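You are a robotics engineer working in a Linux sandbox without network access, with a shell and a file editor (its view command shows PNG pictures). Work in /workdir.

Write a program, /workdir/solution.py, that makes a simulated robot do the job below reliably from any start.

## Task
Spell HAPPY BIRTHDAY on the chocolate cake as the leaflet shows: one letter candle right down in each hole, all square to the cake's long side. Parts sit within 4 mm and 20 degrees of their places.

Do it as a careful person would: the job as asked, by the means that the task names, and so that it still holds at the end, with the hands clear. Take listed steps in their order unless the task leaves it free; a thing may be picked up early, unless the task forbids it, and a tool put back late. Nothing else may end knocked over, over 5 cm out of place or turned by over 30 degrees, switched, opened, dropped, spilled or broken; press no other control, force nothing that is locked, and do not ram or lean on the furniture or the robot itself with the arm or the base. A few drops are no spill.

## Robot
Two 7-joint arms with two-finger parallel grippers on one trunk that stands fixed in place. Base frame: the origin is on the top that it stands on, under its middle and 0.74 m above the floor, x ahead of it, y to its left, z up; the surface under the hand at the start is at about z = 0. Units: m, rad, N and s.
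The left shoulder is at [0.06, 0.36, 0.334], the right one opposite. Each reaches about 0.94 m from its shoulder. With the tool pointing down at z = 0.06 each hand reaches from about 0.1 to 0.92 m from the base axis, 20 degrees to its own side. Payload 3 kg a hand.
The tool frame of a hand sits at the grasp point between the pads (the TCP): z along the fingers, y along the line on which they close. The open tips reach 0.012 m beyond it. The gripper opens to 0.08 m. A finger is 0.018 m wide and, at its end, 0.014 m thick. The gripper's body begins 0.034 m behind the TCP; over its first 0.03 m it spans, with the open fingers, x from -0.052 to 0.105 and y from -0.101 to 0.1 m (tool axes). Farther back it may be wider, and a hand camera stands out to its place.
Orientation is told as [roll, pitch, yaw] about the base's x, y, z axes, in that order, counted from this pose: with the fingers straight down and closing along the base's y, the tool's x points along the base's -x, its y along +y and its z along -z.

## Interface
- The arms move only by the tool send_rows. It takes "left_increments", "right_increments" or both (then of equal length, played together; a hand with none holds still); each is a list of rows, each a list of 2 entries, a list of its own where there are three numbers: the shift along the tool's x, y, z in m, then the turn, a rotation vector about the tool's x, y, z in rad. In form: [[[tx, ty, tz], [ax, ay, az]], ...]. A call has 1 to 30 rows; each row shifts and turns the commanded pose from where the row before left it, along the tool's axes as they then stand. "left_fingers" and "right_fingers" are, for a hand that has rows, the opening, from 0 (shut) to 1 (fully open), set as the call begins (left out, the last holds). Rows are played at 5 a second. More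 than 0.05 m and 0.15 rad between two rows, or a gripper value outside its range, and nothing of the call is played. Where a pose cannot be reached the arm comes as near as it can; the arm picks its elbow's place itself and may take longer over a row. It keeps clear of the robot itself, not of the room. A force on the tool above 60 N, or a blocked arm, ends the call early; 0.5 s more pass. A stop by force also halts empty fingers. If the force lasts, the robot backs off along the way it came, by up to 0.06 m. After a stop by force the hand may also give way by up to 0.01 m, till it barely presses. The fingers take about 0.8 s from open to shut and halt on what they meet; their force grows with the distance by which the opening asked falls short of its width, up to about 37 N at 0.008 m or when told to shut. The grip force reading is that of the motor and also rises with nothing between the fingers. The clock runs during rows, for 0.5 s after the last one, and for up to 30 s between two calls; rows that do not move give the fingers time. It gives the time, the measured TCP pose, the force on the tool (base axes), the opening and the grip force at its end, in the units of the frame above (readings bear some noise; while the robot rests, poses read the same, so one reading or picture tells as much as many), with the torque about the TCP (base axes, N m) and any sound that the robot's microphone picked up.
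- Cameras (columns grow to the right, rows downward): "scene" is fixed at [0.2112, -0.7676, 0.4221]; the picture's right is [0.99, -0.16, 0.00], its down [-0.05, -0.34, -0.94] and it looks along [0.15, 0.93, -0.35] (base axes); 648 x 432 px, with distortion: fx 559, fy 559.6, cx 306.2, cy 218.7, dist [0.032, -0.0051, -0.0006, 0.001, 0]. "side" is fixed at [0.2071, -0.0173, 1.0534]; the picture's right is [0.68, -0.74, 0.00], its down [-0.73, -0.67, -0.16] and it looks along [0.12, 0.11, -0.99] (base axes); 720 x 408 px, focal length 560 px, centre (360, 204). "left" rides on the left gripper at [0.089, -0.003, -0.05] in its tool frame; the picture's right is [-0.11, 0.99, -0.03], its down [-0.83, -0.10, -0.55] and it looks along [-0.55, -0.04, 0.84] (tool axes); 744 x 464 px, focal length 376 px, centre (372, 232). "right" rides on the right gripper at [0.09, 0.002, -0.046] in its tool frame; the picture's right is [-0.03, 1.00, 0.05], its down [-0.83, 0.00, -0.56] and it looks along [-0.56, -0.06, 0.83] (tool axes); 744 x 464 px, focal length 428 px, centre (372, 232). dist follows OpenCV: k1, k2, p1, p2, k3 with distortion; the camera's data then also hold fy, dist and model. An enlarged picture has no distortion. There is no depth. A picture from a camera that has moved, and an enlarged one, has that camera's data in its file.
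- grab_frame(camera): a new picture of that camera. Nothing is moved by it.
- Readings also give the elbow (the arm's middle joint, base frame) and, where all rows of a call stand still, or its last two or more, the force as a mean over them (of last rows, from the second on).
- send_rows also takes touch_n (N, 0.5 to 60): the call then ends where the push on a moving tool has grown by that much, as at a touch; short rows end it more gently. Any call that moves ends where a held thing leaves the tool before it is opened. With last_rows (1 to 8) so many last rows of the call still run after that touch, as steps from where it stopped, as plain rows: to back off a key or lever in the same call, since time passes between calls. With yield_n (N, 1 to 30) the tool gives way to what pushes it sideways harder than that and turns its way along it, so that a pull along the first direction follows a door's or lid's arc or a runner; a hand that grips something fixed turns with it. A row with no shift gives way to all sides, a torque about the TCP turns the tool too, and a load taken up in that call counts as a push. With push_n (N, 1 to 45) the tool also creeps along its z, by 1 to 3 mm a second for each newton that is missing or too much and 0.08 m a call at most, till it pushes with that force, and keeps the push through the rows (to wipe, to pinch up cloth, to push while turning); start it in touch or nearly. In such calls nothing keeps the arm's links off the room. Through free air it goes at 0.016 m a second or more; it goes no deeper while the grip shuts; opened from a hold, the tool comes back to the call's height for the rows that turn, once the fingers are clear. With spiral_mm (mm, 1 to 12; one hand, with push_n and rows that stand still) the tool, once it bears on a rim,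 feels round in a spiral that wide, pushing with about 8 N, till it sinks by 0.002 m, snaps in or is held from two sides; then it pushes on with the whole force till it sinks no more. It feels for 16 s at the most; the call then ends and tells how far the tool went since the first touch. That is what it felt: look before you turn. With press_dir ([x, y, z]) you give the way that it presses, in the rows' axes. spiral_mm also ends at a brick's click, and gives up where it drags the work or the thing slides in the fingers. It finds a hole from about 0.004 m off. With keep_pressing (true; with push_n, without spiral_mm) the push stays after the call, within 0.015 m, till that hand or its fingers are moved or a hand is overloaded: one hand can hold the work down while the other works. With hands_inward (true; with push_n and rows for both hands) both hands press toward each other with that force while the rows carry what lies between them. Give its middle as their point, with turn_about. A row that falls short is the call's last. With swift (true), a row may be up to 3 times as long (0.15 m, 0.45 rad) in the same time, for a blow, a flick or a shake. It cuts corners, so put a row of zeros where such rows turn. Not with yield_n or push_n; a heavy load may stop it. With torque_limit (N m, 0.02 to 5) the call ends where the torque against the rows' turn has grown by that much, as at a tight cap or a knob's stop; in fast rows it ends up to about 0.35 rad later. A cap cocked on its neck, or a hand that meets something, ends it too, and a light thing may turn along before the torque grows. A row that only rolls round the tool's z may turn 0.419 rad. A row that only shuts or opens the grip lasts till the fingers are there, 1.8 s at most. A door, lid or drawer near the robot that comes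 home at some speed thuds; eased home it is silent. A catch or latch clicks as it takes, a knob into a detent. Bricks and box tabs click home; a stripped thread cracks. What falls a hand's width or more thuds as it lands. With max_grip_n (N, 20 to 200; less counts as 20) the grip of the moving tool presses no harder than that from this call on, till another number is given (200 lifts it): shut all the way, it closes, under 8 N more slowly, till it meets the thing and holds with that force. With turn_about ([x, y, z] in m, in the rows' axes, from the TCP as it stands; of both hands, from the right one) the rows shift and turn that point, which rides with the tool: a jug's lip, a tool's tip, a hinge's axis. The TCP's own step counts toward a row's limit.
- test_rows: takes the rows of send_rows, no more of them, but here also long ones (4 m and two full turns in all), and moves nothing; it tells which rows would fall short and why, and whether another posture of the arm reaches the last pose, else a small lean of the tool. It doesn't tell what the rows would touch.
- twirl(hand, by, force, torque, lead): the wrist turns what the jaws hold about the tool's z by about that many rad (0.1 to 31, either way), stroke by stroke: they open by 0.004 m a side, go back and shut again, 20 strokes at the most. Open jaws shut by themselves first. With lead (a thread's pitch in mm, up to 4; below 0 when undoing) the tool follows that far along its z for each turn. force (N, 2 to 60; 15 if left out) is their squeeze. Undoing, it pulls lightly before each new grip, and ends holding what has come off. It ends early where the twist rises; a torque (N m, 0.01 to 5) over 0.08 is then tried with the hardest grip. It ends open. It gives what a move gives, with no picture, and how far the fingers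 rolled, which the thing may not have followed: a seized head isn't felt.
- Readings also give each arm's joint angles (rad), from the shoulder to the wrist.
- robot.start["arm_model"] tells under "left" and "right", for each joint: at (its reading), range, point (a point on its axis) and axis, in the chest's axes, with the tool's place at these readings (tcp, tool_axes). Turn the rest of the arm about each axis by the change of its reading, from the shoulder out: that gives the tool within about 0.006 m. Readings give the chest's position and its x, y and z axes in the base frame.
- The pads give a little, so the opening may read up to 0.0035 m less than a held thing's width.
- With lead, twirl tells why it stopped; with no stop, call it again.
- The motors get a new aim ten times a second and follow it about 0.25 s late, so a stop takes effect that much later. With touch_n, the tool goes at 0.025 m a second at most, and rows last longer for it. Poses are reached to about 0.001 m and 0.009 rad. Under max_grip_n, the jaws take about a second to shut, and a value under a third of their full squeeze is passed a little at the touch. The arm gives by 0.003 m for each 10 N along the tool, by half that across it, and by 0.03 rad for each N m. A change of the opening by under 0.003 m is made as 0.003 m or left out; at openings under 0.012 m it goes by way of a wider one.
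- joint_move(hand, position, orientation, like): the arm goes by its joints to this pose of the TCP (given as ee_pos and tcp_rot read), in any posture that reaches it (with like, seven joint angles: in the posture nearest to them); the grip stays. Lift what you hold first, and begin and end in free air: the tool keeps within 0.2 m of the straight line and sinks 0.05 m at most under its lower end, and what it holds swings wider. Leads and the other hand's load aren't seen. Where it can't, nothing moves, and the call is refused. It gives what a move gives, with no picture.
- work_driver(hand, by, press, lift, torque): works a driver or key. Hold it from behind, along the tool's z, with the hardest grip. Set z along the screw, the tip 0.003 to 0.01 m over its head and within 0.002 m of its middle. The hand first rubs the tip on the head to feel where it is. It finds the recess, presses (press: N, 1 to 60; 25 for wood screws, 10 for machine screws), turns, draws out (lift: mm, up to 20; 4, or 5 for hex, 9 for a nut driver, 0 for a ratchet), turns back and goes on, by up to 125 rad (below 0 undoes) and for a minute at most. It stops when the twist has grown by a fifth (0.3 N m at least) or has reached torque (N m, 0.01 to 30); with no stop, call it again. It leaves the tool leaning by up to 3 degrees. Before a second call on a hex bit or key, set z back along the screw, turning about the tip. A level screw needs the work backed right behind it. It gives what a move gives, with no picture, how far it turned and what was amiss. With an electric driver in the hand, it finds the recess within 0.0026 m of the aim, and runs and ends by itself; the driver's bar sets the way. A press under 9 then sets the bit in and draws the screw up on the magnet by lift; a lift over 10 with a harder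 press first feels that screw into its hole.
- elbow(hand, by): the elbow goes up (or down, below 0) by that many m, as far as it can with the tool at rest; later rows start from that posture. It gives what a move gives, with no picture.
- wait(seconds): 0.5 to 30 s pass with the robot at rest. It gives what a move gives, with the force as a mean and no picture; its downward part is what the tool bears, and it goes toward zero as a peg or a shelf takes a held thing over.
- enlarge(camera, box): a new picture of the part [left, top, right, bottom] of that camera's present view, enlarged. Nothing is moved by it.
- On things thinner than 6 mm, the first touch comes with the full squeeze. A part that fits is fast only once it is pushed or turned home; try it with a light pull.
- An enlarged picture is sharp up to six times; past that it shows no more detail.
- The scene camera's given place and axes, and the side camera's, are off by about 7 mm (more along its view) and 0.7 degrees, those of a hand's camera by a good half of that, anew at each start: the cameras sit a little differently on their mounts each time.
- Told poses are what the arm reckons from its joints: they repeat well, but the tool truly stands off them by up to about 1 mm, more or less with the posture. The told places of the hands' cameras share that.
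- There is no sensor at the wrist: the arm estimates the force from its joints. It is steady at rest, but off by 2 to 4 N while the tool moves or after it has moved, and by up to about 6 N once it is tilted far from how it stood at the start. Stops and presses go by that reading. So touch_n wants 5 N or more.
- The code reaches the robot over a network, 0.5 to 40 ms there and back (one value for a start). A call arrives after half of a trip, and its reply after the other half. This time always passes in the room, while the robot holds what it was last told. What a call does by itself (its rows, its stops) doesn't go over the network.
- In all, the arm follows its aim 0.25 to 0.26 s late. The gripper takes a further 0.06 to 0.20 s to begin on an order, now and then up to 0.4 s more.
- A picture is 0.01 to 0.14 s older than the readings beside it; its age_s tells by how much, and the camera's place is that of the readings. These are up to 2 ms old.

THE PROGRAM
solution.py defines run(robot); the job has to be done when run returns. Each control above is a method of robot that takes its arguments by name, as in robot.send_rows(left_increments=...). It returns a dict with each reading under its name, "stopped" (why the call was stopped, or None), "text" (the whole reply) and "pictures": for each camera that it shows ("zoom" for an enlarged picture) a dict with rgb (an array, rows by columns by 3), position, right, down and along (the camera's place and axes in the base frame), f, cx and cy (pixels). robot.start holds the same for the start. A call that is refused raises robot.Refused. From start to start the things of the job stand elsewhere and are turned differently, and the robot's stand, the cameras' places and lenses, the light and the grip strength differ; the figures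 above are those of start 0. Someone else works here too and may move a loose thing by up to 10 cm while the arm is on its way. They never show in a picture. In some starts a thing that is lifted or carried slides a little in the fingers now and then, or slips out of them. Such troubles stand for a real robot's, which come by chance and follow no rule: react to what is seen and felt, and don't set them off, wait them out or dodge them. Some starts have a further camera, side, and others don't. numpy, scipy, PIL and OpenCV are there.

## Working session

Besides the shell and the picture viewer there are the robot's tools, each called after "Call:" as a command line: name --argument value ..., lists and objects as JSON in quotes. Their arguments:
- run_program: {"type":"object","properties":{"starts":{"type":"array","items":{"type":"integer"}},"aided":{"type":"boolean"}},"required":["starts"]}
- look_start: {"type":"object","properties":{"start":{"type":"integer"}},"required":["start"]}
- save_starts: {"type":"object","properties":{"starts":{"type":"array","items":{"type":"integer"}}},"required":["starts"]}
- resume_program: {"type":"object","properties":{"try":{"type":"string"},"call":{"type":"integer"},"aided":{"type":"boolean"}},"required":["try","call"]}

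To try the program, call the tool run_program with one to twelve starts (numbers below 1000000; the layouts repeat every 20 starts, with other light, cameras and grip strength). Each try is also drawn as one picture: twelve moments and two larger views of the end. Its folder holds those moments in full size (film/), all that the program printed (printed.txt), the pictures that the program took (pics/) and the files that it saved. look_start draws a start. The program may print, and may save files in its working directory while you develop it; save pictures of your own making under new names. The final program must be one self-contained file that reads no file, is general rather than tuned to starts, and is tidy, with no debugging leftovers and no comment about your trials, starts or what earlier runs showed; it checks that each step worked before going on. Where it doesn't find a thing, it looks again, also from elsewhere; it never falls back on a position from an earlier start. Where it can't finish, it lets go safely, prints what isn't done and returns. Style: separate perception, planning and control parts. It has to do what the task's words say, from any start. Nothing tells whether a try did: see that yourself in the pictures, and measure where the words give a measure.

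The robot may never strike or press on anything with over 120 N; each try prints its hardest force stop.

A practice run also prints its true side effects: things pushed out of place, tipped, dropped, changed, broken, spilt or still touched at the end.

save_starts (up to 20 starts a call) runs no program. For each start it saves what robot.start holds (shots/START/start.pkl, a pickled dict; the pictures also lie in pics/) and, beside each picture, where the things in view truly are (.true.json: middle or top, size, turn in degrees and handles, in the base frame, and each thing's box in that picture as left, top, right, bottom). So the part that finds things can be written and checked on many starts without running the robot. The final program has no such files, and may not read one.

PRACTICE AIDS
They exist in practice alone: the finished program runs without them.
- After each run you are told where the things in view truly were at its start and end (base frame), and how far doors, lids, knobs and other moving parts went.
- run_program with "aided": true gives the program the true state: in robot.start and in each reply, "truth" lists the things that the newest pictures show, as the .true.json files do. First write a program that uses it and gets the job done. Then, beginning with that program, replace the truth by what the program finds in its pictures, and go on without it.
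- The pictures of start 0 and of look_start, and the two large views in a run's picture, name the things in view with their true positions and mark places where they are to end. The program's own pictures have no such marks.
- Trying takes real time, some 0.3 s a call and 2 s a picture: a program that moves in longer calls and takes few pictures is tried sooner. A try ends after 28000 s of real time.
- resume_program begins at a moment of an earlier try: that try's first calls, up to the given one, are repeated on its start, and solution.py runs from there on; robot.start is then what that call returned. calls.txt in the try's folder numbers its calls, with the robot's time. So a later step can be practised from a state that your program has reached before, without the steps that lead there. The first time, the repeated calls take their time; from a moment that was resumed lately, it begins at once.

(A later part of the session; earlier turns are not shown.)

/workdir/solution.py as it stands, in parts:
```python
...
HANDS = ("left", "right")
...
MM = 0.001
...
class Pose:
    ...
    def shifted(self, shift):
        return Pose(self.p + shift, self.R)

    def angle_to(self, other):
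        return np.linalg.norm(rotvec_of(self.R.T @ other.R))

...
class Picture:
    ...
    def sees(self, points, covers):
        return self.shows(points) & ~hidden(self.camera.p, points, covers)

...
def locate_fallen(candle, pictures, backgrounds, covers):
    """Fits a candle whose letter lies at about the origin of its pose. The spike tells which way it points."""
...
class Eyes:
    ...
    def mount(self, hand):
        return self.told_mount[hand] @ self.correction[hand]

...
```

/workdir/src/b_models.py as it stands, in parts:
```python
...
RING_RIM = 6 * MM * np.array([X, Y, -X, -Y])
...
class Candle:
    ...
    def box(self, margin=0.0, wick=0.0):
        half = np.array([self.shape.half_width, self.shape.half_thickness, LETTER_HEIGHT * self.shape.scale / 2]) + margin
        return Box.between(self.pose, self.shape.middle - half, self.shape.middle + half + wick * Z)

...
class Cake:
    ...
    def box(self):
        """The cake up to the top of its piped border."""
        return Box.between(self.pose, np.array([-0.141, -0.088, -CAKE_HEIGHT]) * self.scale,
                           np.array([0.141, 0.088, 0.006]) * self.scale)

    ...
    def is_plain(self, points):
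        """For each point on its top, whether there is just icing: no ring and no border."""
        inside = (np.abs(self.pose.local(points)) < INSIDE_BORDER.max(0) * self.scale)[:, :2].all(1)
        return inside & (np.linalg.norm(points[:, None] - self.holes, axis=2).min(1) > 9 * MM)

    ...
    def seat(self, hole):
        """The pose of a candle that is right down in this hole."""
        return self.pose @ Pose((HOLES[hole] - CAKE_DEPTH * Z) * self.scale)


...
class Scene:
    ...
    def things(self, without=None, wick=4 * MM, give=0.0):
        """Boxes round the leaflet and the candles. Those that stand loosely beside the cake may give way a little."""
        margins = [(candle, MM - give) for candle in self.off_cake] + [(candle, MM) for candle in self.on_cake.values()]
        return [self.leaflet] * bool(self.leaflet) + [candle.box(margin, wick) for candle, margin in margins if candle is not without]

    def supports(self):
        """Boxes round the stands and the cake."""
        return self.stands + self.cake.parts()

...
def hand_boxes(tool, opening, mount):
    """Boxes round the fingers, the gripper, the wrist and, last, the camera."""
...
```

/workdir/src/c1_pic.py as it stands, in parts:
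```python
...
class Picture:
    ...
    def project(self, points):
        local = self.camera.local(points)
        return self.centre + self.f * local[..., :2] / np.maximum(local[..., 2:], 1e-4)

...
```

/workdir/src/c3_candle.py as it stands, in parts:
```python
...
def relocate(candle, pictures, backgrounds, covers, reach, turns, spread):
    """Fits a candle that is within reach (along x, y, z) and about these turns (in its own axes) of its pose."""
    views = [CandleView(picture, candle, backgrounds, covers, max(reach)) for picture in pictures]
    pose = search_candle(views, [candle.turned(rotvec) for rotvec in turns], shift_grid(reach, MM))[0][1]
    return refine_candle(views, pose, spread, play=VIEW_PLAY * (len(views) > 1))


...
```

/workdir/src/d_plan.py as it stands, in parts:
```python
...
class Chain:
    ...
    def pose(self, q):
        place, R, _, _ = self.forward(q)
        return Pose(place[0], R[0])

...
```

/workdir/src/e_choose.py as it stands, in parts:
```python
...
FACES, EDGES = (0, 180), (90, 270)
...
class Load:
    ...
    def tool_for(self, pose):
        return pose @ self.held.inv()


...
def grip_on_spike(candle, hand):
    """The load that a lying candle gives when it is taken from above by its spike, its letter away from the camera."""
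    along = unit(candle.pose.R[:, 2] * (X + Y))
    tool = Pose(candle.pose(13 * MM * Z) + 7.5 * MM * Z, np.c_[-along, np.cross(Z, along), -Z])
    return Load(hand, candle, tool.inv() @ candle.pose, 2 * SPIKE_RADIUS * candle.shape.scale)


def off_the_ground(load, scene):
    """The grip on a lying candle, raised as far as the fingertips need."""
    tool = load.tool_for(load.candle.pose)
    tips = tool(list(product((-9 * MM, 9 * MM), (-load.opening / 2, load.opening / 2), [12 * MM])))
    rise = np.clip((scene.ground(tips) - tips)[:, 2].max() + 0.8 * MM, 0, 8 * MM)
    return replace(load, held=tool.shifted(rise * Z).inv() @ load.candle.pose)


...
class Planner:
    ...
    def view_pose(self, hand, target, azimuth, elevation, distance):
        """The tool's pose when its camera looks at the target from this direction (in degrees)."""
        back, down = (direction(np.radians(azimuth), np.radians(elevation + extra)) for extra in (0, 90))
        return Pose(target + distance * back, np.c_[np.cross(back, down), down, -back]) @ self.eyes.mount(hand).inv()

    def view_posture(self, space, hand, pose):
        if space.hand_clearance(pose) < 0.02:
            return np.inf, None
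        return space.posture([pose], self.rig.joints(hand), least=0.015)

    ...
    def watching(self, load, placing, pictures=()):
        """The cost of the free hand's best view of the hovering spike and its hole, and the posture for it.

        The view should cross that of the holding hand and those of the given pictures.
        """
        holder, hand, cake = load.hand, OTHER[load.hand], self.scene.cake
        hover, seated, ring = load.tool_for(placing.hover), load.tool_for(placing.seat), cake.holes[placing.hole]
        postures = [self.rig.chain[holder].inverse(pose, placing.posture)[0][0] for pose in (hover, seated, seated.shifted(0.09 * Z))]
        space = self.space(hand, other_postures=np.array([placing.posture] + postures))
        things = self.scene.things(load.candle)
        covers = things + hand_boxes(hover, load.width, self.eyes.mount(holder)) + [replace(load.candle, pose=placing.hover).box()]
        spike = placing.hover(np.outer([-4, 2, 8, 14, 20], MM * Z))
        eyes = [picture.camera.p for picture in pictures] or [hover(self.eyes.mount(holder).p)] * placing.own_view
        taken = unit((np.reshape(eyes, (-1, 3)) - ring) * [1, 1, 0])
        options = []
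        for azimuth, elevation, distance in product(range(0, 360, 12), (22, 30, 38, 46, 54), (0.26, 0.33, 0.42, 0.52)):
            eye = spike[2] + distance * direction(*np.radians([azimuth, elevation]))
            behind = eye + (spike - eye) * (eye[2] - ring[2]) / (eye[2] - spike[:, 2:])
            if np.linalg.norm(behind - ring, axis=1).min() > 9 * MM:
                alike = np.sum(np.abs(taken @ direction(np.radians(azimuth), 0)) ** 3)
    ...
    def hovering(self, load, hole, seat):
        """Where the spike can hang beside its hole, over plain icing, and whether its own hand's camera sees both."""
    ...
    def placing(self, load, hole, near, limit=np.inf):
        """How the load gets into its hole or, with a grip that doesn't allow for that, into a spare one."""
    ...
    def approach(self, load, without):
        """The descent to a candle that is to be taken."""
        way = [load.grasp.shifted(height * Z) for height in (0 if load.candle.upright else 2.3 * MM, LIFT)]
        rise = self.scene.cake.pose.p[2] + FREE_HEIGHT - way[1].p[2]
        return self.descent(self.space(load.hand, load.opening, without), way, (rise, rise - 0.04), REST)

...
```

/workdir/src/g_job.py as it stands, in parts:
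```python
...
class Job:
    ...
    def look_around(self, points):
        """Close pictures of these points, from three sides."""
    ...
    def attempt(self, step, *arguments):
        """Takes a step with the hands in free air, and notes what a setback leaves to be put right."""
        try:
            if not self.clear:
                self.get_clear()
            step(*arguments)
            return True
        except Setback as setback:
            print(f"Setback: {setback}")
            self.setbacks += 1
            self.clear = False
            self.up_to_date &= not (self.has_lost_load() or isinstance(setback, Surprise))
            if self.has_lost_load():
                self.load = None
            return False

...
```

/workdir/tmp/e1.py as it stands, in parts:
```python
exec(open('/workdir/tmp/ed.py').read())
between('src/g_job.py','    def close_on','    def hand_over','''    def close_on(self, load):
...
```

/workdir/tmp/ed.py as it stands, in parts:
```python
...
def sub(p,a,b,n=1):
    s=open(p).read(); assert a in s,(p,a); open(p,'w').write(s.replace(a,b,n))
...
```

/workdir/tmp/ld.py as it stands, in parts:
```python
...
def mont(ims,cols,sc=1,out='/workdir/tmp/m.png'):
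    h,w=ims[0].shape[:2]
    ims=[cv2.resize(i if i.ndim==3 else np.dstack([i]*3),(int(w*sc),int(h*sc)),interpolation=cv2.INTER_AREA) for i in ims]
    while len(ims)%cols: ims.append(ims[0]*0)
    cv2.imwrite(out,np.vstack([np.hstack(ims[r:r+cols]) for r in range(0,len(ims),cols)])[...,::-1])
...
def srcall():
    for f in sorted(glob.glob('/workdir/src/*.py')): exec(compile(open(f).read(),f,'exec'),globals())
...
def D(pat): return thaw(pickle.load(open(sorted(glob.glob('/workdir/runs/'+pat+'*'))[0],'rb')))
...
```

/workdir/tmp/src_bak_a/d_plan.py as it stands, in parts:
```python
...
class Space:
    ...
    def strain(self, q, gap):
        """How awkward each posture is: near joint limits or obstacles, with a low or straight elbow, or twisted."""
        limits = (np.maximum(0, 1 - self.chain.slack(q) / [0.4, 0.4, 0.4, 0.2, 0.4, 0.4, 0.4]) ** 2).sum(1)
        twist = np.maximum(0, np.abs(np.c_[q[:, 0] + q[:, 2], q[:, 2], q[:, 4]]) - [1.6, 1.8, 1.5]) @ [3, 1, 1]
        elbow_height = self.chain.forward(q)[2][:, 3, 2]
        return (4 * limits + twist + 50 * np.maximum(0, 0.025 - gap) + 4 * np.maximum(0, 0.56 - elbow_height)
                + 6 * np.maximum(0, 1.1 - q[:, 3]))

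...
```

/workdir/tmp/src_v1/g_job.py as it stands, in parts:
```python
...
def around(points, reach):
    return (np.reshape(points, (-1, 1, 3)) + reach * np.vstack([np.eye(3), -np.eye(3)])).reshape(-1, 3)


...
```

View /workdir/tmp/m.png

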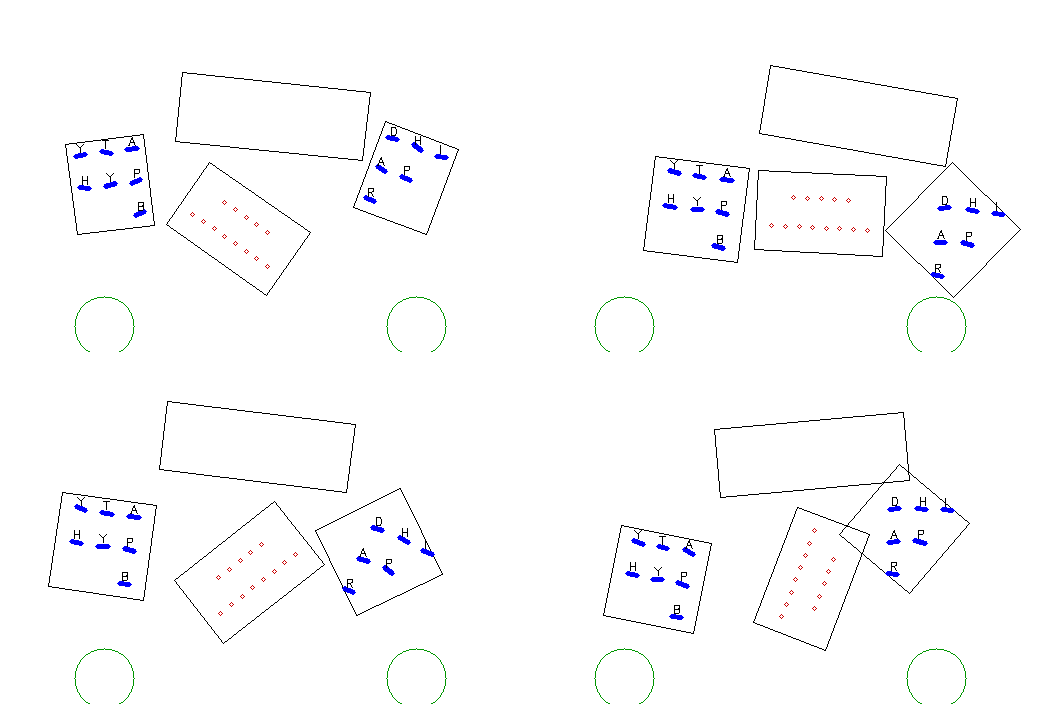

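```bash
cd /workdir && ls runs/036_start410/pics | head -20; cat > tmp/q2.py <<'E'
exec(open('/workdir/tmp/ld.py').read()); srcall()
import json
ims=[]
for r in ['035_start400','035_start404','035_start408','036_start411','036_start415','036_start419']:
    a=D(r+'/d*_find_stands'); pics=a[0]; lf=a[2][0]
    best=None
    for p in pics:
        C=lf.pose(np.array([(-1,1,0),(1,1,0),(1,-1,0),(-1,-1,0)])*lf.half); u=p.project(C)
        inside=((u>0)&(u<p.rgb.shape[1::-1])).all(1).sum()
        sc=inside+cv2.contourArea(u.astype(np.float32))/1e7
        if best is None or sc>best[0]: best=(sc,p,u)
    M=cv2.getPerspectiveTransform(best[2].astype(np.float32),np.float32([(0,0),(520,0),(520,380),(0,380)]))
    ims.append(cv2.warpPerspective(best[1].rgb,M,(520,380),flags=cv2.INTER_CUBIC))
mont(ims,3)
E
python tmp/q2.py
```

```text
000_left.json
000_left.png
000_right.json
000_right.png
000_scene.json
000_scene.png
000_side.json
000_side.png
009_left.json
009_left.png
012_left.json
012_left.png
014_left.json
014_left.png
019_right.json
019_right.png
021_right.json
021_right.png
023_right.json
023_right.png
```

View /workdir/tmp/m.png

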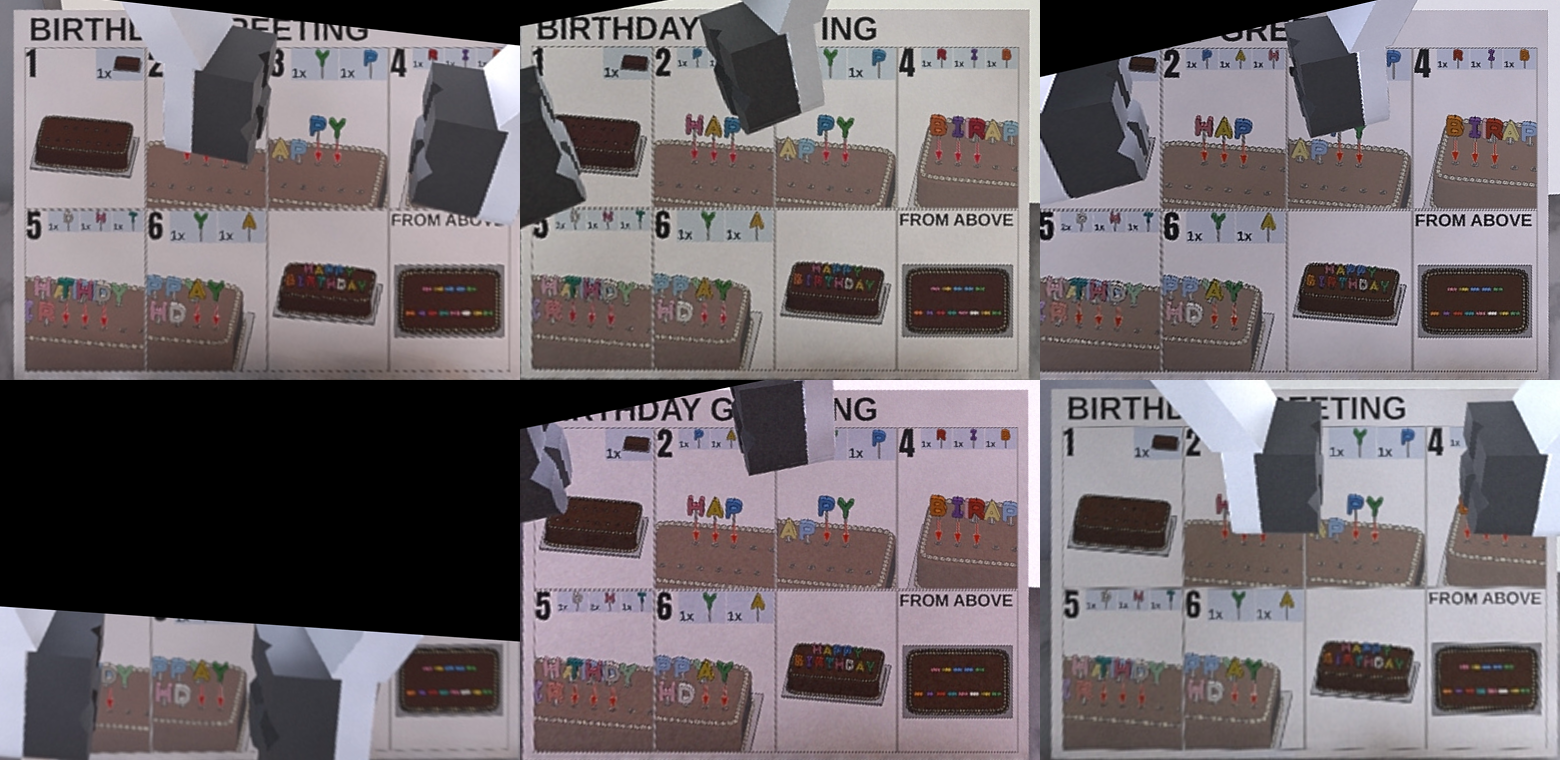

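```bash
cd /workdir && cat src/*.py > tmp/clean.py && cat > tmp/lint.py <<'E'
import ast,re,collections,tokenize,io,builtins
s=open('/workdir/tmp/clean.py').read(); t=ast.parse(s)
loads=collections.Counter()
for n in ast.walk(t):
    if isinstance(n,ast.Name) and isinstance(n.ctx,ast.Load): loads[n.id]+=1
    if isinstance(n,ast.Attribute) and isinstance(n.ctx,ast.Load): loads[n.attr]+=1
defs=set()
for n in ast.walk(t):
    if isinstance(n,(ast.FunctionDef,ast.ClassDef)): defs.add(n.name)
    if isinstance(n,ast.alias): defs.add(n.asname or n.name)
    if isinstance(n,ast.Name) and isinstance(n.ctx,ast.Store): defs.add(n.id)
    if isinstance(n,ast.Attribute) and isinstance(n.ctx,ast.Store): defs.add(n.attr)
    if isinstance(n,ast.arg): defs.add(n.arg)
    if isinstance(n,ast.ExceptHandler) and n.name: defs.add(n.name)
print('unused',[d for d in defs if not loads[d] and not d.startswith('__')])
print('undefined',{n.id for n in ast.walk(t) if isinstance(n,ast.Name) and n.id not in defs and not hasattr(builtins,n.id)})
for f in ast.walk(t):
    if isinstance(f,ast.FunctionDef):
        st={n.id for n in ast.walk(f) if isinstance(n,ast.Name) and isinstance(n.ctx,ast.Store)}|{a.arg for a in f.args.args}
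        ld={n.id for n in ast.walk(f) if isinstance(n,ast.Name) and isinstance(n.ctx,ast.Load)}
        if st-ld-{'_','self'}: print(f.name,st-ld-{'_','self'})
print('long',[(i+1,len(l)) for i,l in enumerate(s.split('\n')) if len(l)>135])
print([l for l in s.split('\n') if re.search(r'\b(open\(|pickle|print|trial|debug|TODO|truth|earlier|layout)',l)])
E
python tmp/lint.py; cat src/c1_pic.py src/c2_cake.py src/c4_stand.py src/c5_fallen.py
```

```text
unused ['_']
undefined set()
long [(805, 138), (1333, 141), (1502, 138), (1909, 136), (2068, 138)]
['            print(f"Setback: {setback}")', '        print("Not set: " + ", ".join(undone) if undone else "HAPPY BIRTHDAY stands on the cake.")']
# ======================================================================================
# Perception: pictures
# ======================================================================================

@dataclass
class Picture:
    rgb: np.ndarray
    camera: Pose
    f: float
    centre: np.ndarray
    hand: str = ""
    blinds: list = field(default_factory=list)      # boxes around the parts of the robot in view
    cast: tuple = (0.0, 0.0)                        # the shift of its colours

    def remounted(self, shift):
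        return replace(self, camera=self.camera @ shift)

    def project(self, points):
        local = self.camera.local(points)
        return self.centre + self.f * local[..., :2] / np.maximum(local[..., 2:], 1e-4)

    def rays(self, pixels):
        flat = (np.asarray(pixels, float) - self.centre) / self.f
        return unit(np.concatenate([flat, np.ones_like(flat[..., :1])], -1) @ self.camera.R.T)

    def on_level(self, pixels, height):
        rays = self.rays(pixels)
        return self.camera.p + rays * (height - self.camera.p[2]) / np.minimum(rays[..., 2:], -1e-3)

    def pixel_size(self, point):
        return max(self.camera.local(point)[2], 0.01) / self.f

    def shows(self, points, border=2):
        pixels = self.project(points)
        inside = ((pixels > border) & (pixels < np.array(self.rgb.shape[1::-1]) - 1 - border)).all(axis=-1)
        return inside & ~hidden(self.camera.p, points, self.blinds)

    def sees(self, points, covers):
        return self.shows(points) & ~hidden(self.camera.p, points, covers)

    def sample(self, image, points):
        """The image's values where a two-dimensional array of points appears."""
        return resample(image, self.project(points))


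def resample(image, pixels):
    pixels = np.clip(pixels, -1e4, 1e4).astype(np.float32)
    return cv2.remap(image, pixels[..., 0], pixels[..., 1], cv2.INTER_LINEAR, borderMode=cv2.BORDER_REPLICATE)


def told_camera(shot):
    axes = np.c_[shot["right"], shot["down"], shot["along"]]
    return Pose(shot["position"], Rotation.from_matrix(axes).as_matrix())


def level_grid(centre, reach, step):
    """Points on a level square around the centre; columns run along x, rows along y."""
    ticks = np.arange(-round(reach / step), round(reach / step) + 1) * step
    return np.stack([*np.meshgrid(ticks, ticks), np.zeros((len(ticks), len(ticks)))], -1) + centre


def blurred(image, sigma):
    image = image.astype(np.float32)
    return cv2.GaussianBlur(image, (0, 0), sigma) if sigma > 0.3 else image


def peaks(score, least, spacing):
    """Local maxima as (row, column), the highest first."""
    top = cv2.dilate(score, np.ones((spacing, spacing), np.uint8))
    found = np.argwhere((score >= top) & (score > least))
    return found[np.argsort(-score[tuple(found.T)])]


# ======================================================================================
# Perception: the cake, the cameras' mounts and the leaflet
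# ======================================================================================

def find_rings(picture, centre, reach, scale):
    """Pixels of the middles of the rings round the cake's empty holes, which lie level with the centre."""
    size = picture.pixel_size(centre)
    step = np.clip(0.6 * size, 0.4 * MM, 0.8 * MM)
    grid = level_grid(centre, reach, step)
    top = blurred(picture.sample(blurred(picture.rgb[..., 1], 0.5 * step / size), grid), 1)
    radius = np.linalg.norm(level_grid(np.zeros(3), 7.6 * MM, step), axis=-1)
    bounds = np.repeat([RING_INNER, RING_OUTER], 2) * scale + np.tile([-0.2, 0.2], 2) * MM
    marks = [np.interp(radius, bounds, [0, 1, 1, icing]) for icing in (0.2, 0.65)]      # matt, and with glare
    score = np.max([cv2.matchTemplate(top, blurred(mark, np.hypot(1, 0.7 * size / step)), cv2.TM_CCOEFF_NORMED)
                    for mark in marks], axis=0)
    found = []
    for row, column in peaks(score[1:-1, 1:-1], 0.8, 15)[:60] + 1:
        near = score[row - 1:row + 2, column - 1:column + 2]
        offset = [0.5 * (a - c) / min(a - 2 * b + c, -1e-6) for a, b, c in (near[1], near[:, 1])]
        point = grid[row + len(radius) // 2, column + len(radius) // 2] + step * np.clip([*offset, 0], -1, 1)
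        if picture.shows(point + RING_RIM).all():
            found.append(picture.project(point))
    return np.reshape(found, (-1, 2))


def match_rings(picture, cake, numbers, centre, reach, tolerance):
    """Pixels of the rings round these holes, and the holes' numbers. Their pattern may appear off by the tolerance."""
    pixels = find_rings(picture, centre, reach, cake.scale)
    offsets = (pixels[:, None] - picture.project(cake.holes[numbers])) * picture.pixel_size(centre)

    def pairing(shift):
        gaps = np.linalg.norm(offsets - shift, axis=2)
        return (gaps < 1.5 * MM + tolerance / 5) & (gaps == gaps.min(axis=1, keepdims=True))

    shifts = sorted(offsets[np.linalg.norm(offsets, axis=2) < tolerance], key=np.linalg.norm)
    rows, columns = np.nonzero(max(map(pairing, shifts), key=np.sum, default=np.zeros((0, 0))))
    return pixels[rows], np.array(numbers, int)[columns]


def find_cake(picture, centre, scales, empty):
    """The cake that best explains the rings and the piped border in a picture, with a score up to 2."""
    step, reach = MM, 0.32
    rings = picture.on_level(find_rings(picture, centre, reach, np.mean(scales)), centre[2])
    if not len(rings):
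        return 0.0, None
    grid = level_grid(centre, reach, step)
    light = np.where(picture.shows(grid), np.log(blurred(picture.sample(picture.rgb[..., 1], grid), 1.5) + 8), np.nan)

    def flat(points):
        return points[..., 0] + 1j * points[..., 1]

    def light_at(places):
        cells = np.rint((places - flat(grid[0, 0])) / step)
        return light[cells.imag.astype(int).clip(0, len(grid) - 1), cells.real.astype(int).clip(0, len(grid) - 1)]

    holes, rings = flat(HOLES[empty]), flat(rings)
    headings = np.outer(scales, np.exp(1j * np.radians(np.arange(360)))).ravel()
    best = (0.0, None)
    for ring, hole in product(rings[:5], holes):
        origins = ring - headings * hole
        gaps = np.abs((origins[:, None] + headings[:, None] * holes)[..., None] - rings).min(2)
        score = np.exp(-0.5 * (gaps / (3 * MM)) ** 2).mean(1)
        border, inside = (light_at(origins[:, None] + headings[:, None] * flat(line)) for line in (BORDER, INSIDE_BORDER))
        score += np.nan_to_num(np.tanh((border - inside) / 0.5)).mean(1)
        k = score.argmax()
        if score[k] > best[0]:
            pose = Pose([origins[k].real, origins[k].imag, centre[2]], turn(Z * np.angle(headings[k])))
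            best = (score[k], Cake(pose, abs(headings[k])))
    return best


def adjust_cake(pictures, cake, empty, tolerance, calibrate):
    """Fits the cake to the rings. Calibrating also fits its height, its scale and a shift of each camera on its mount."""
    seen = [(picture, *match_rings(picture, cake, empty, cake.pose.p, 0.14, tolerance)) for picture in pictures]
    spread = np.r_[0.02, 0.02, 0.02, np.r_[0.02, 0.1, np.tile([0.005] * 3 + [0.01] * 3, 2)] * calibrate]

    def unpack(x):
        x = x * spread
        moved = Cake(cake.pose.nudged([x[0], x[1], x[3], 0, 0, x[2]]), cake.scale + x[4])
        return moved, {hand: Pose().nudged(twist) for hand, twist in zip(HANDS, x[5:].reshape(2, 6))}

    def errors(x):
        moved, shifts = unpack(x)
        gaps = np.concatenate([(picture.remounted(shifts[picture.hand]).project(moved.holes[numbers]) - pixels).ravel()
                               * picture.pixel_size(cake.pose.p) / (0.5 * MM) for picture, pixels, numbers in seen])
        return np.r_[gaps / (1 + (gaps / 4) ** 2) ** 0.25, x]

    return unpack(least_squares(errors, np.zeros(len(spread))).x)


def registration(picture, points, pixels, target):
    """The shift of the picture's camera that makes the points fall on the pixels, best of all near the target."""
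    spread = 0.05 * MM + 0.003 * np.linalg.norm(points - target, axis=1, keepdims=True)

    def errors(twist):
        gaps = (picture.remounted(Pose().nudged(twist)).project(points) - pixels) * picture.pixel_size(target)
        return np.r_[(gaps / spread).ravel(), twist[:3] / MM, twist[3:] / 0.003]

    return Pose().nudged(least_squares(errors, np.zeros(6), x_scale=MM).x)


def stereo_points(pictures):
    """Points in space from the features that pairs of pictures share."""
    sift, matcher = cv2.SIFT_create(2500, contrastThreshold=0.02), cv2.BFMatcher()
    features = []
    for picture in pictures:
        keys, descriptors = sift.detectAndCompute(cv2.cvtColor(picture.rgb, cv2.COLOR_RGB2GRAY), None)
        if len(keys) > 10:
            features.append((picture.camera.p, picture.rays([key.pt for key in keys]), descriptors))
    points = [np.zeros((0, 3))]
    for (eye_a, rays_a, marks_a), (eye_b, rays_b, marks_b) in combinations(features, 2):
        pairs = [(m.queryIdx, m.trainIdx) for m, n in matcher.knnMatch(marks_a, marks_b, 2) if m.distance < 0.75 * n.distance]
        a, b = (rays[index] for rays, index in zip((rays_a, rays_b), np.reshape(pairs, (-1, 2)).astype(int).T))
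        cosine, along_a, along_b = np.sum(a * b, 1), a @ (eye_b - eye_a), b @ (eye_a - eye_b)
        spread = np.maximum(1 - cosine ** 2, 1e-9)
        on_a = eye_a + a * ((along_a + cosine * along_b) / spread)[:, None]
        on_b = eye_b + b * ((along_b + cosine * along_a) / spread)[:, None]
        points.append(((on_a + on_b) / 2)[(np.linalg.norm(on_a - on_b, axis=1) < 5 * MM) & (spread > 0.02)])
    return np.vstack(points)


def find_leaflet(points, cake):
    """A box round the leaflet, a leaning sheet that stands on the table; None if it isn't among the points."""
    heights = points[:, 2] - cake.table_height
    points = points[(heights > 0.03) & (heights < 0.32) & (cake.box().distance(points) > 0.02)]
    high = points[points[:, 2] > cake.pose.p[2] + 0.02]
    if len(high) < 30:
        return None
    triples = high[np.random.default_rng(0).integers(len(high), size=(300, 3))]
    normals = unit(np.cross(triples[:, 1] - triples[:, 0], triples[:, 2] - triples[:, 0]))
    near = np.abs(normals @ points.T - np.sum(normals * triples[:, 0], 1, keepdims=True)) < 4 * MM
    sheet = points[near[(near.sum(1) * (np.abs(np.abs(normals[:, 2]) - 0.55) < 0.3)).argmax()]]
    if len(sheet) < 60:
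        return None
    normal = np.linalg.svd(sheet - sheet.mean(0), full_matrices=False)[2][2]
    normal *= np.sign(normal[2])
    across = unit(np.cross(Z, normal))
    upward = np.cross(normal, across)
    foot = sheet.mean(0) - upward * (sheet.mean(0)[2] - cake.table_height) / upward[2]
    frame = Pose(foot, np.c_[across, upward, normal])
    left, right = np.percentile(frame.local(sheet)[:, 0], [0.5, 99.5])
    width, length = LEAFLET_SIZE
    return Box.between(frame, [min(left, right - width), 0, -0.02], [max(right, left + width), length, 2 * MM])


# ======================================================================================
# Perception: the stands and the candles in them
# ======================================================================================

def tints_at(pictures, points, covers, sigma):
    """For each picture the tints at a two-dimensional array of points; NaN where it doesn't show them."""
    tints = []
    for picture in pictures:
        image = blurred(picture.rgb, min(sigma / picture.pixel_size(points.mean(axis=(0, 1))), 8))
        seen = picture.sees(points, covers)
        tints.append(np.where(seen[..., None], chroma(picture.sample(image, points)) - picture.cast, np.nan))
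    return np.array(tints)


def mean_seen(values):
    return np.nansum(values, axis=0) / np.maximum(np.isfinite(values).sum(axis=0), 1)


def typical_tint(tints):
    tints = tints.reshape(-1, 2)
    return np.median(tints[np.isfinite(tints[:, 0])], axis=0)


def chocolate_tint(pictures, cake):
    return typical_tint(tints_at(pictures, cake.pose(level_grid(np.zeros(3), 0.06, 4 * MM)), [], MM))


def table_grid(step=3 * MM):
    """Points at height zero all over the part of the table that the arms reach."""
    return level_grid(WORK_CENTRE * (X + Y), 0.63, step)[:, round(0.3 / step):-round(0.24 / step)]


def find_stands(pictures, cake, covers):
    """Boxes round the wooden stands, and the tint of their wood."""
    step, height = 3 * MM, STAND_HEIGHT * cake.scale
    grid = table_grid(step) + (cake.table_height + height) * Z
    tints = tints_at(pictures, grid, covers, 2 * MM)
    along, aside = tints @ unit(WOOD), tints @ unit([-WOOD[1], WOOD[0]])
    wooden = np.where(np.isfinite(along), (along > 0.17) & (np.abs(aside) < 0.04 + 0.35 * along), np.nan)
    mask = cv2.morphologyEx((mean_seen(wooden) > 0.7).astype(np.uint8), cv2.MORPH_OPEN, np.ones((3, 3), np.uint8))
    stands, tops = [], np.zeros_like(mask)
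    for outline in cv2.findContours(mask, cv2.RETR_EXTERNAL, cv2.CHAIN_APPROX_NONE)[0]:
        middle, size, angle = cv2.minAreaRect(outline)
        if 0.01 < cv2.contourArea(outline) * step ** 2 < 0.12 and min(size) * step > 0.11:
            pose = Pose(grid[0, 0] + np.array([*middle, 0]) * step - height / 2 * Z, turn(Z * np.radians(angle)))
            stands.append(Box(pose, np.array([*np.add(size, 1) * step, height]) / 2))
            cv2.drawContours(tops, [outline], 0, 1, -1)
    return stands, typical_tint(tints[:, tops > 0]) if stands else np.array(WOOD)


def find_spots(pictures, stand, scale, wood, covers):
    """Where something stands out of the stand: (place of its tip, its colour) for the likeliest spots."""
    step = 1.5 * MM
    tip_height = stand.half[2] - STAND_DEPTH * scale
    rise = (SPIKE_LENGTH + LETTER_HEIGHT / 2) * scale * Z
    tips = stand.pose(level_grid(tip_height * Z, stand.half[:2].max(), step))
    tints = tints_at(pictures, tips + rise, covers, 0.7 * MM)
    seen = np.isfinite(tints[..., 0])
    within = (np.abs(stand.pose.local(tips))[..., :2] < stand.half[:2] - 8 * MM).all(axis=-1) & (seen.sum(0) > 1)
    woodiness = np.clip(tints @ wood / (wood @ wood), 0, 1)
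    colourful = np.tanh(np.linalg.norm(tints - woodiness[..., None] * wood, axis=-1) / 0.25) ** 2
    white = np.exp(-np.sum(tints ** 2, axis=-1) / (0.3 * wood @ wood))
    spots = []
    for layers, most in ((colourful, 9), (white, 4)):
        smooth = np.array([blurred(np.nan_to_num(layer), 3 * MM / step) for layer in layers])
        score = np.exp(mean_seen(np.where(seen, np.log(smooth + 0.01), np.nan))) * seen.any(0)
        for row, column in peaks((blurred(score, 2) - blurred(score, 10)) * within, 0.1, 21)[:most]:
            near = np.linalg.norm(tips - tips[row, column], axis=-1) < 9 * MM
            values, weights = tints[:, near][seen[:, near]], layers[:, near][seen[:, near]]
            spots.append((tips[row, column], typical_tint(values[weights > 0.6 * np.percentile(weights, 85)])))
    return spots


def read_spots(sightings, letters, colours, scale, backgrounds, covers):
    """Tells by colour and shape which of the letters stands at which spot. A sighting is (tip, colour, pictures)."""
    merit = np.zeros((len(sightings), len(letters)))
    candles = {}
    for row, (tip, colour, pictures) in enumerate(sightings):
        mismatch = {letter: colour_distance(colour, colours[letter]) for letter in colours}
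        for letter in set(letters) & set(sorted(mismatch, key=mismatch.get)[:3]):
            if mismatch[letter] < min(mismatch.values()) + 0.4:
                candle = Candle(Shape(letter, scale), Pose(tip), colour)
                fit, reverse = locate_standing(candle, pictures, backgrounds, covers)
                doubt = letter not in SYMMETRIC and fit.support < reverse.support + 0.04
                if letter in SYMMETRIC and fit.pose.R[1, 0] > 0:      # its front is the face that it shows the robot
                    fit.pose = fit.pose @ Pose(R=turn(np.pi * Z))
                candles[row, letter] = None if doubt or fit.support < 0.4 else replace(candle, pose=fit.pose)
                merit[row, np.array(list(letters)) == letter] = max(fit.support - 0.5 * mismatch[letter], 0)
    chosen = [candles.get((row, letters[column])) for row, column in zip(*linear_sum_assignment(-merit))]
    return [candle for candle in chosen if candle]


# ======================================================================================
# Perception: a fallen candle
# ======================================================================================

def find_patches(pictures, scene, letter):
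    """Where something of the letter's colour lies on the table, a stand or the cake; the likeliest places first."""
    grid, colour, scores = scene.ground(table_grid()), scene.colours[letter], []
    for points in (grid + 7 * MM * Z, grid + 17 * MM * Z):
        tints = tints_at(pictures, points, scene.things() + scene.supports(), MM)
        like = likeness(tints, colour, rivals_of(letter, colour, scene.backgrounds))
        if letter == WHITE:
            like *= [paleness(picture.sample(picture.rgb, points), 3 * MM) for picture in pictures]
        like = mean_seen(like) * (np.isfinite(like).sum(axis=0) > 1)
        scores.append(blurred(like, 2) - blurred(like, 8))
    return [grid[row, column] for row, column in peaks(np.maximum(*scores), 0.12, 21)[:4]]


def lying_poses(shape, place):
    """Poses with the letter on the ground at this place: on a face or on an edge, with the spike low, level or propped up."""
    poses = []
    for heading, pitch, roll in np.radians(list(product(range(0, 360, 15), (80, 90, 108, 122), range(0, 360, 90)))):
        R = turn(heading * Z) @ turn(pitch * X) @ turn(roll * Z)
        poses.append(Pose(place - R @ shape.middle - ((shape.pieces - shape.middle) @ R[2]).min() * Z, R))
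    return poses


def locate_fallen(candle, pictures, backgrounds, covers):
    """Fits a candle whose letter lies at about the origin of its pose. The spike tells which way it points."""
    poses = lying_poses(candle.shape, candle.pose.p)
    views = [CandleView(picture, replace(candle, pose=poses[0]), backgrounds, covers, 16 * MM) for picture in pictures]
    found = [pose for _, pose in search_candle(views, poses, shift_grid((12 * MM, 12 * MM, 0), MM))]
    ways = [[pose for pose in found if sign * pose.R[:, 2] @ found[0].R[:, 2] > 0][:6] for sign in (1, -1)]
    fits = [refine_candle(views, pose, np.repeat([0.003, 0.1], 3), spike_weight=1, play=VIEW_PLAY) for pose in ways[0] + ways[1]]
    return max(fits, key=lambda fit: fit.support + np.mean(fit.spike_support) / 2)
```

```bash
cd /workdir && cp -r src tmp/src_bak_d && awk 'length>130{print FILENAME": "FNR": "$0}' src/*.py
```

```text
src/b_models.py: 212:         return [self.leaflet] * bool(self.leaflet) + [candle.box(margin, wick) for candle, margin in margins if candle is not without]
src/c3_candle.py: 215:     near, far = (relocate(candle, pictures, backgrounds, covers, np.array([3, 3, height]) * MM, np.outer(np.radians(headings), Z), spread)
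src/d_plan.py: 157:         """How awkward each posture is: near joint limits, things or the robot itself, with a low or straight elbow, or twisted."""
src/e_choose.py: 19: EDGE_GRIPS = [(2.5 + abs(tilt) / 50, heading, tilt) for tilt in (0, -12, -24, -30, -34, 24, 36, 48, 57, 60, 63) for heading in EDGES]
src/e_choose.py: 118:     return [(drawback, heading, off_the_ground(load, scene)) for drawback, heading, load in [(0, None, grip_on_spike(candle, hand))] + level]
src/e_choose.py: 194:         found = [self.view_posture(space, hand, self.view_pose(hand, np.array(target), 180 - side * aside + sway, elevation, 0.46))
src/e_choose.py: 215:             alike = [1.5 * np.cos(2 * (a[1] - b[1])) + np.cos(a[1] - b[1]) + 0.3 * (a[2] != b[2]) for a, b in combinations(chosen, 2)]
src/e_choose.py: 228:         postures = [self.rig.chain[holder].inverse(pose, placing.posture)[0][0] for pose in (hover, seated, seated.shifted(0.09 * Z))]
src/e_choose.py: 231:         covers = things + hand_boxes(hover, load.width, self.eyes.mount(holder)) + [replace(load.candle, pose=placing.hover).box()]
src/e_choose.py: 241:                 options.append((1.5 * np.mean(~cake.is_plain(behind)) + 2 * alike + 3 * (distance - 0.26) + abs(elevation - 36) / 30
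src/e_choose.py: 287:             if view.camera.p[2] > pose.p[2] + 0.04 and view.sees(np.vstack([cake.pose(ring) + RING_RIM, pose(9 * MM * Z)]), covers).all():
src/e_choose.py: 299:         descent = self.descent(space, [load.tool_for(pose) for pose in (release, seat.shifted(0.035 * Z), hover)], (0.07, 0.055), near)
src/e_choose.py: 324:         options = [replace(option, cost=option.cost + self.watching(load, option)[0] / 2) for option in options if option.cost < limit]
src/e_choose.py: 387:             if source.cost < 6 and (laid.upright or any(self.approach(grip_on_spike(laid, hand), laid).cost < 3 for hand in HANDS)):
src/e_choose.py: 403:                     best = min(best, (drawback + cost + self.placing(taken, hole, waiting).cost, offering, waiting, taken), key=first)
src/g_job.py: 164:                 fit = locate_fallen(candle, self.look_around(around(place, 0.06)), scene.backgrounds, scene.things() + scene.supports())
src/g_job.py: 323:             if fit.support > 0.5 and abs(fit.pose.p[2] - candle.pose.p[2]) < 2.5 * MM and fit.pose.angle_to(candle.pose) < np.radians(12):
```

```bash
cd /workdir && sed -n 205,222p src/c3_candle.py && cat > tmp/e8.py <<'E'
exec(open('/workdir/tmp/ed.py').read())
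sub('src/b_models.py',"""        return [self.leaflet] * bool(self.leaflet) + [candle.box(margin, wick) for candle, margin in margins if candle is not without]
""","""        boxes = [candle.box(margin, wick) for candle, margin in margins if candle is not without]
        return [self.leaflet] * bool(self.leaflet) + boxes
""")
sub('src/c3_candle.py',"""    near, far = (relocate(candle, pictures, backgrounds, covers, np.array([3, 3, height]) * MM, np.outer(np.radians(headings), Z), spread)
""","""    near, far = (relocate(candle, pictures, backgrounds, covers, np.array([3, 3, height]) * MM,
                          np.outer(np.radians(headings), Z), spread)
""")
sub('src/d_plan.py',"near joint limits, things or the robot itself, with a low or straight elbow, or twisted.","near joint limits or obstacles, with a low or straight elbow, or twisted.")
p='src/e_choose.py'
sub(p,"57, 60, 63) for heading in EDGES]","57, 60, 63)\n              for heading in EDGES]")
sub(p,"""    return [(drawback, heading, off_the_ground(load, scene)) for drawback, heading, load in [(0, None, grip_on_spike(candle, hand))] + level]
""","""    return [(drawback, heading, off_the_ground(load, scene))
            for drawback, heading, load in [(0, None, grip_on_spike(candle, hand))] + level]
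""")
sub(p,"""        found = [self.view_posture(space, hand, self.view_pose(hand, np.array(target), 180 - side * aside + sway, elevation, 0.46))
                 for target, aside, elevation in views]
""","""        poses = [self.view_pose(hand, np.array(target), 180 - side * aside + sway, elevation, 0.46)
                 for target, aside, elevation in views]
        found = [self.view_posture(space, hand, pose) for pose in poses]
""")
sub(p,"0.3 * (a[2] != b[2]) for a, b in combinations(chosen, 2)]","0.3 * (a[2] != b[2])\n                     for a, b in combinations(chosen, 2)]")
sub(p,"placing.posture)[0][0] for pose in (hover,","placing.posture)[0][0]\n                    for pose in (hover,")
sub(p,"""        things = self.scene.things(load.candle)
        covers = things + hand_boxes(hover, load.width, self.eyes.mount(holder)) + [replace(load.candle, pose=placing.hover).box()]
""","""        things, hovering = self.scene.things(load.candle), replace(load.candle, pose=placing.hover)
        covers = things + hand_boxes(hover, load.width, self.eyes.mount(holder)) + [hovering.box()]
""")
sub(p,"""                options.append((1.5 * np.mean(~cake.is_plain(behind)) + 2 * alike + 3 * (distance - 0.26) + abs(elevation - 36) / 30
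                                + self.tried[hand, azimuth // 36], eye, behind, (azimuth, elevation, distance)))
""","""                drawback = 1.5 * np.mean(~cake.is_plain(behind)) + 2 * alike + 3 * (distance - 0.26) + abs(elevation - 36) / 30
                options.append((drawback + self.tried[hand, azimuth // 36], eye, behind, (azimuth, elevation, distance)))
""")
sub(p,"""            if view.camera.p[2] > pose.p[2] + 0.04 and view.sees(np.vstack([cake.pose(ring) + RING_RIM, pose(9 * MM * Z)]), covers).all():
""","""            points = np.vstack([cake.pose(ring) + RING_RIM, pose(9 * MM * Z)])
            if view.camera.p[2] > pose.p[2] + 0.04 and view.sees(points, covers).all():
""")
sub(p,"""        descent = self.descent(space, [load.tool_for(pose) for pose in (release, seat.shifted(0.035 * Z), hover)], (0.07, 0.055), near)
""","""        way = [load.tool_for(pose) for pose in (release, seat.shifted(0.035 * Z), hover)]
        descent = self.descent(space, way, (0.07, 0.055), near)
""")
sub(p,"[0] / 2) for option in options if option.cost < limit]","[0] / 2)\n                   for option in options if option.cost < limit]")
sub(p,"""            if source.cost < 6 and (laid.upright or any(self.approach(grip_on_spike(laid, hand), laid).cost < 3 for hand in HANDS)):
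""","""            takings = (self.approach(grip_on_spike(laid, hand), laid) for hand in HANDS)
            if source.cost < 6 and (laid.upright or any(taking.cost < 3 for taking in takings)):
""")
sub(p,"""                    best = min(best, (drawback + cost + self.placing(taken, hole, waiting).cost, offering, waiting, taken), key=first)
""","""                    cost += self.placing(taken, hole, waiting).cost
                    best = min(best, (drawback + cost, offering, waiting, taken), key=first)
""")
p='src/g_job.py'
sub(p,"""                fit = locate_fallen(candle, self.look_around(around(place, 0.06)), scene.backgrounds, scene.things() + scene.supports())
""","""                pictures = self.look_around(around(place, 0.06))
                fit = locate_fallen(candle, pictures, scene.backgrounds, scene.things() + scene.supports())
""")
sub(p,"""            if fit.support > 0.5 and abs(fit.pose.p[2] - candle.pose.p[2]) < 2.5 * MM and fit.pose.angle_to(candle.pose) < np.radians(12):
""","""            right_down = abs(fit.pose.p[2] - candle.pose.p[2]) < 2.5 * MM
            if fit.support > 0.5 and right_down and fit.pose.angle_to(candle.pose) < np.radians(12):
""")
sub(p,"        except Setback as setback:\n            print(","        except (Setback, ValueError) as setback:    # a fit that breaks down raises the latter\n            print(")
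E
python tmp/e8.py && ./build.sh && cp solution.py tmp/clean.py && python tmp/lint.py && timeout 400 python tmp/v1.py 0 9
```

```text
    """Fits a candle that is about to be taken, at its known height. In its hole it may lean another way by now."""
    leans, play = ((0, -0.1, 0.1), [0.04, 0.02, 0.02]) if candle.upright else ((0,), 0.003)
    fits = [relocate(candle, [picture], backgrounds, covers, (12 * MM, 12 * MM, 0), [lean * X], level_spread(candle.pose, play))
            for lean in leans]
    return max(fits, key=lambda fit: fit.support - 0.3 * fit.pose.angle_to(candle.pose))


def locate_seated(candle, pictures, backgrounds, covers):
    """Fits a candle that was set in a hole, where it may have stuck or turned."""
    spread = (0.003, 0.003, 0.01, 0.04, 0.04, 0.5)
    near, far = (relocate(candle, pictures, backgrounds, covers, np.array([3, 3, height]) * MM, np.outer(np.radians(headings), Z), spread)
                 for height, headings in ((2, [0]), (12, range(-40, 41, 10))))
    return far if far.support > near.support + 0.05 else near


def spike_evidence(picture, near):
    """A map of thin, pale things, and the picture's pixels per cell of it."""
    shrink = max(1.0, 0.5 * MM / picture.pixel_size(near))
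2163 solution.py
unused ['_']
undefined set()
long []
['            print(f"Setback: {setback}")', '        print("Not set: " + ", ".join(undone) if undone else "HAPPY BIRTHDAY stands on the cake.")']
 0(13) 33 Hl:2 Al:2 Pl:2 Pr:3 Yl12:2 Br:3 Il:3 Rl:2 Tl:2 Hr12:5 Dl:2 Ar:3 Yr:3 44s
 9(13) 33 Hr:3 Al(-38)15b:5 Pr:3 PrE34:7>12 Pl:3 Yl:3 Br:2 Ir:3 RrE60b:9>12 Rl:3 Tl:2 Hr:4 Dl12:3 Ar12:2 Yl12b:3 79s
```

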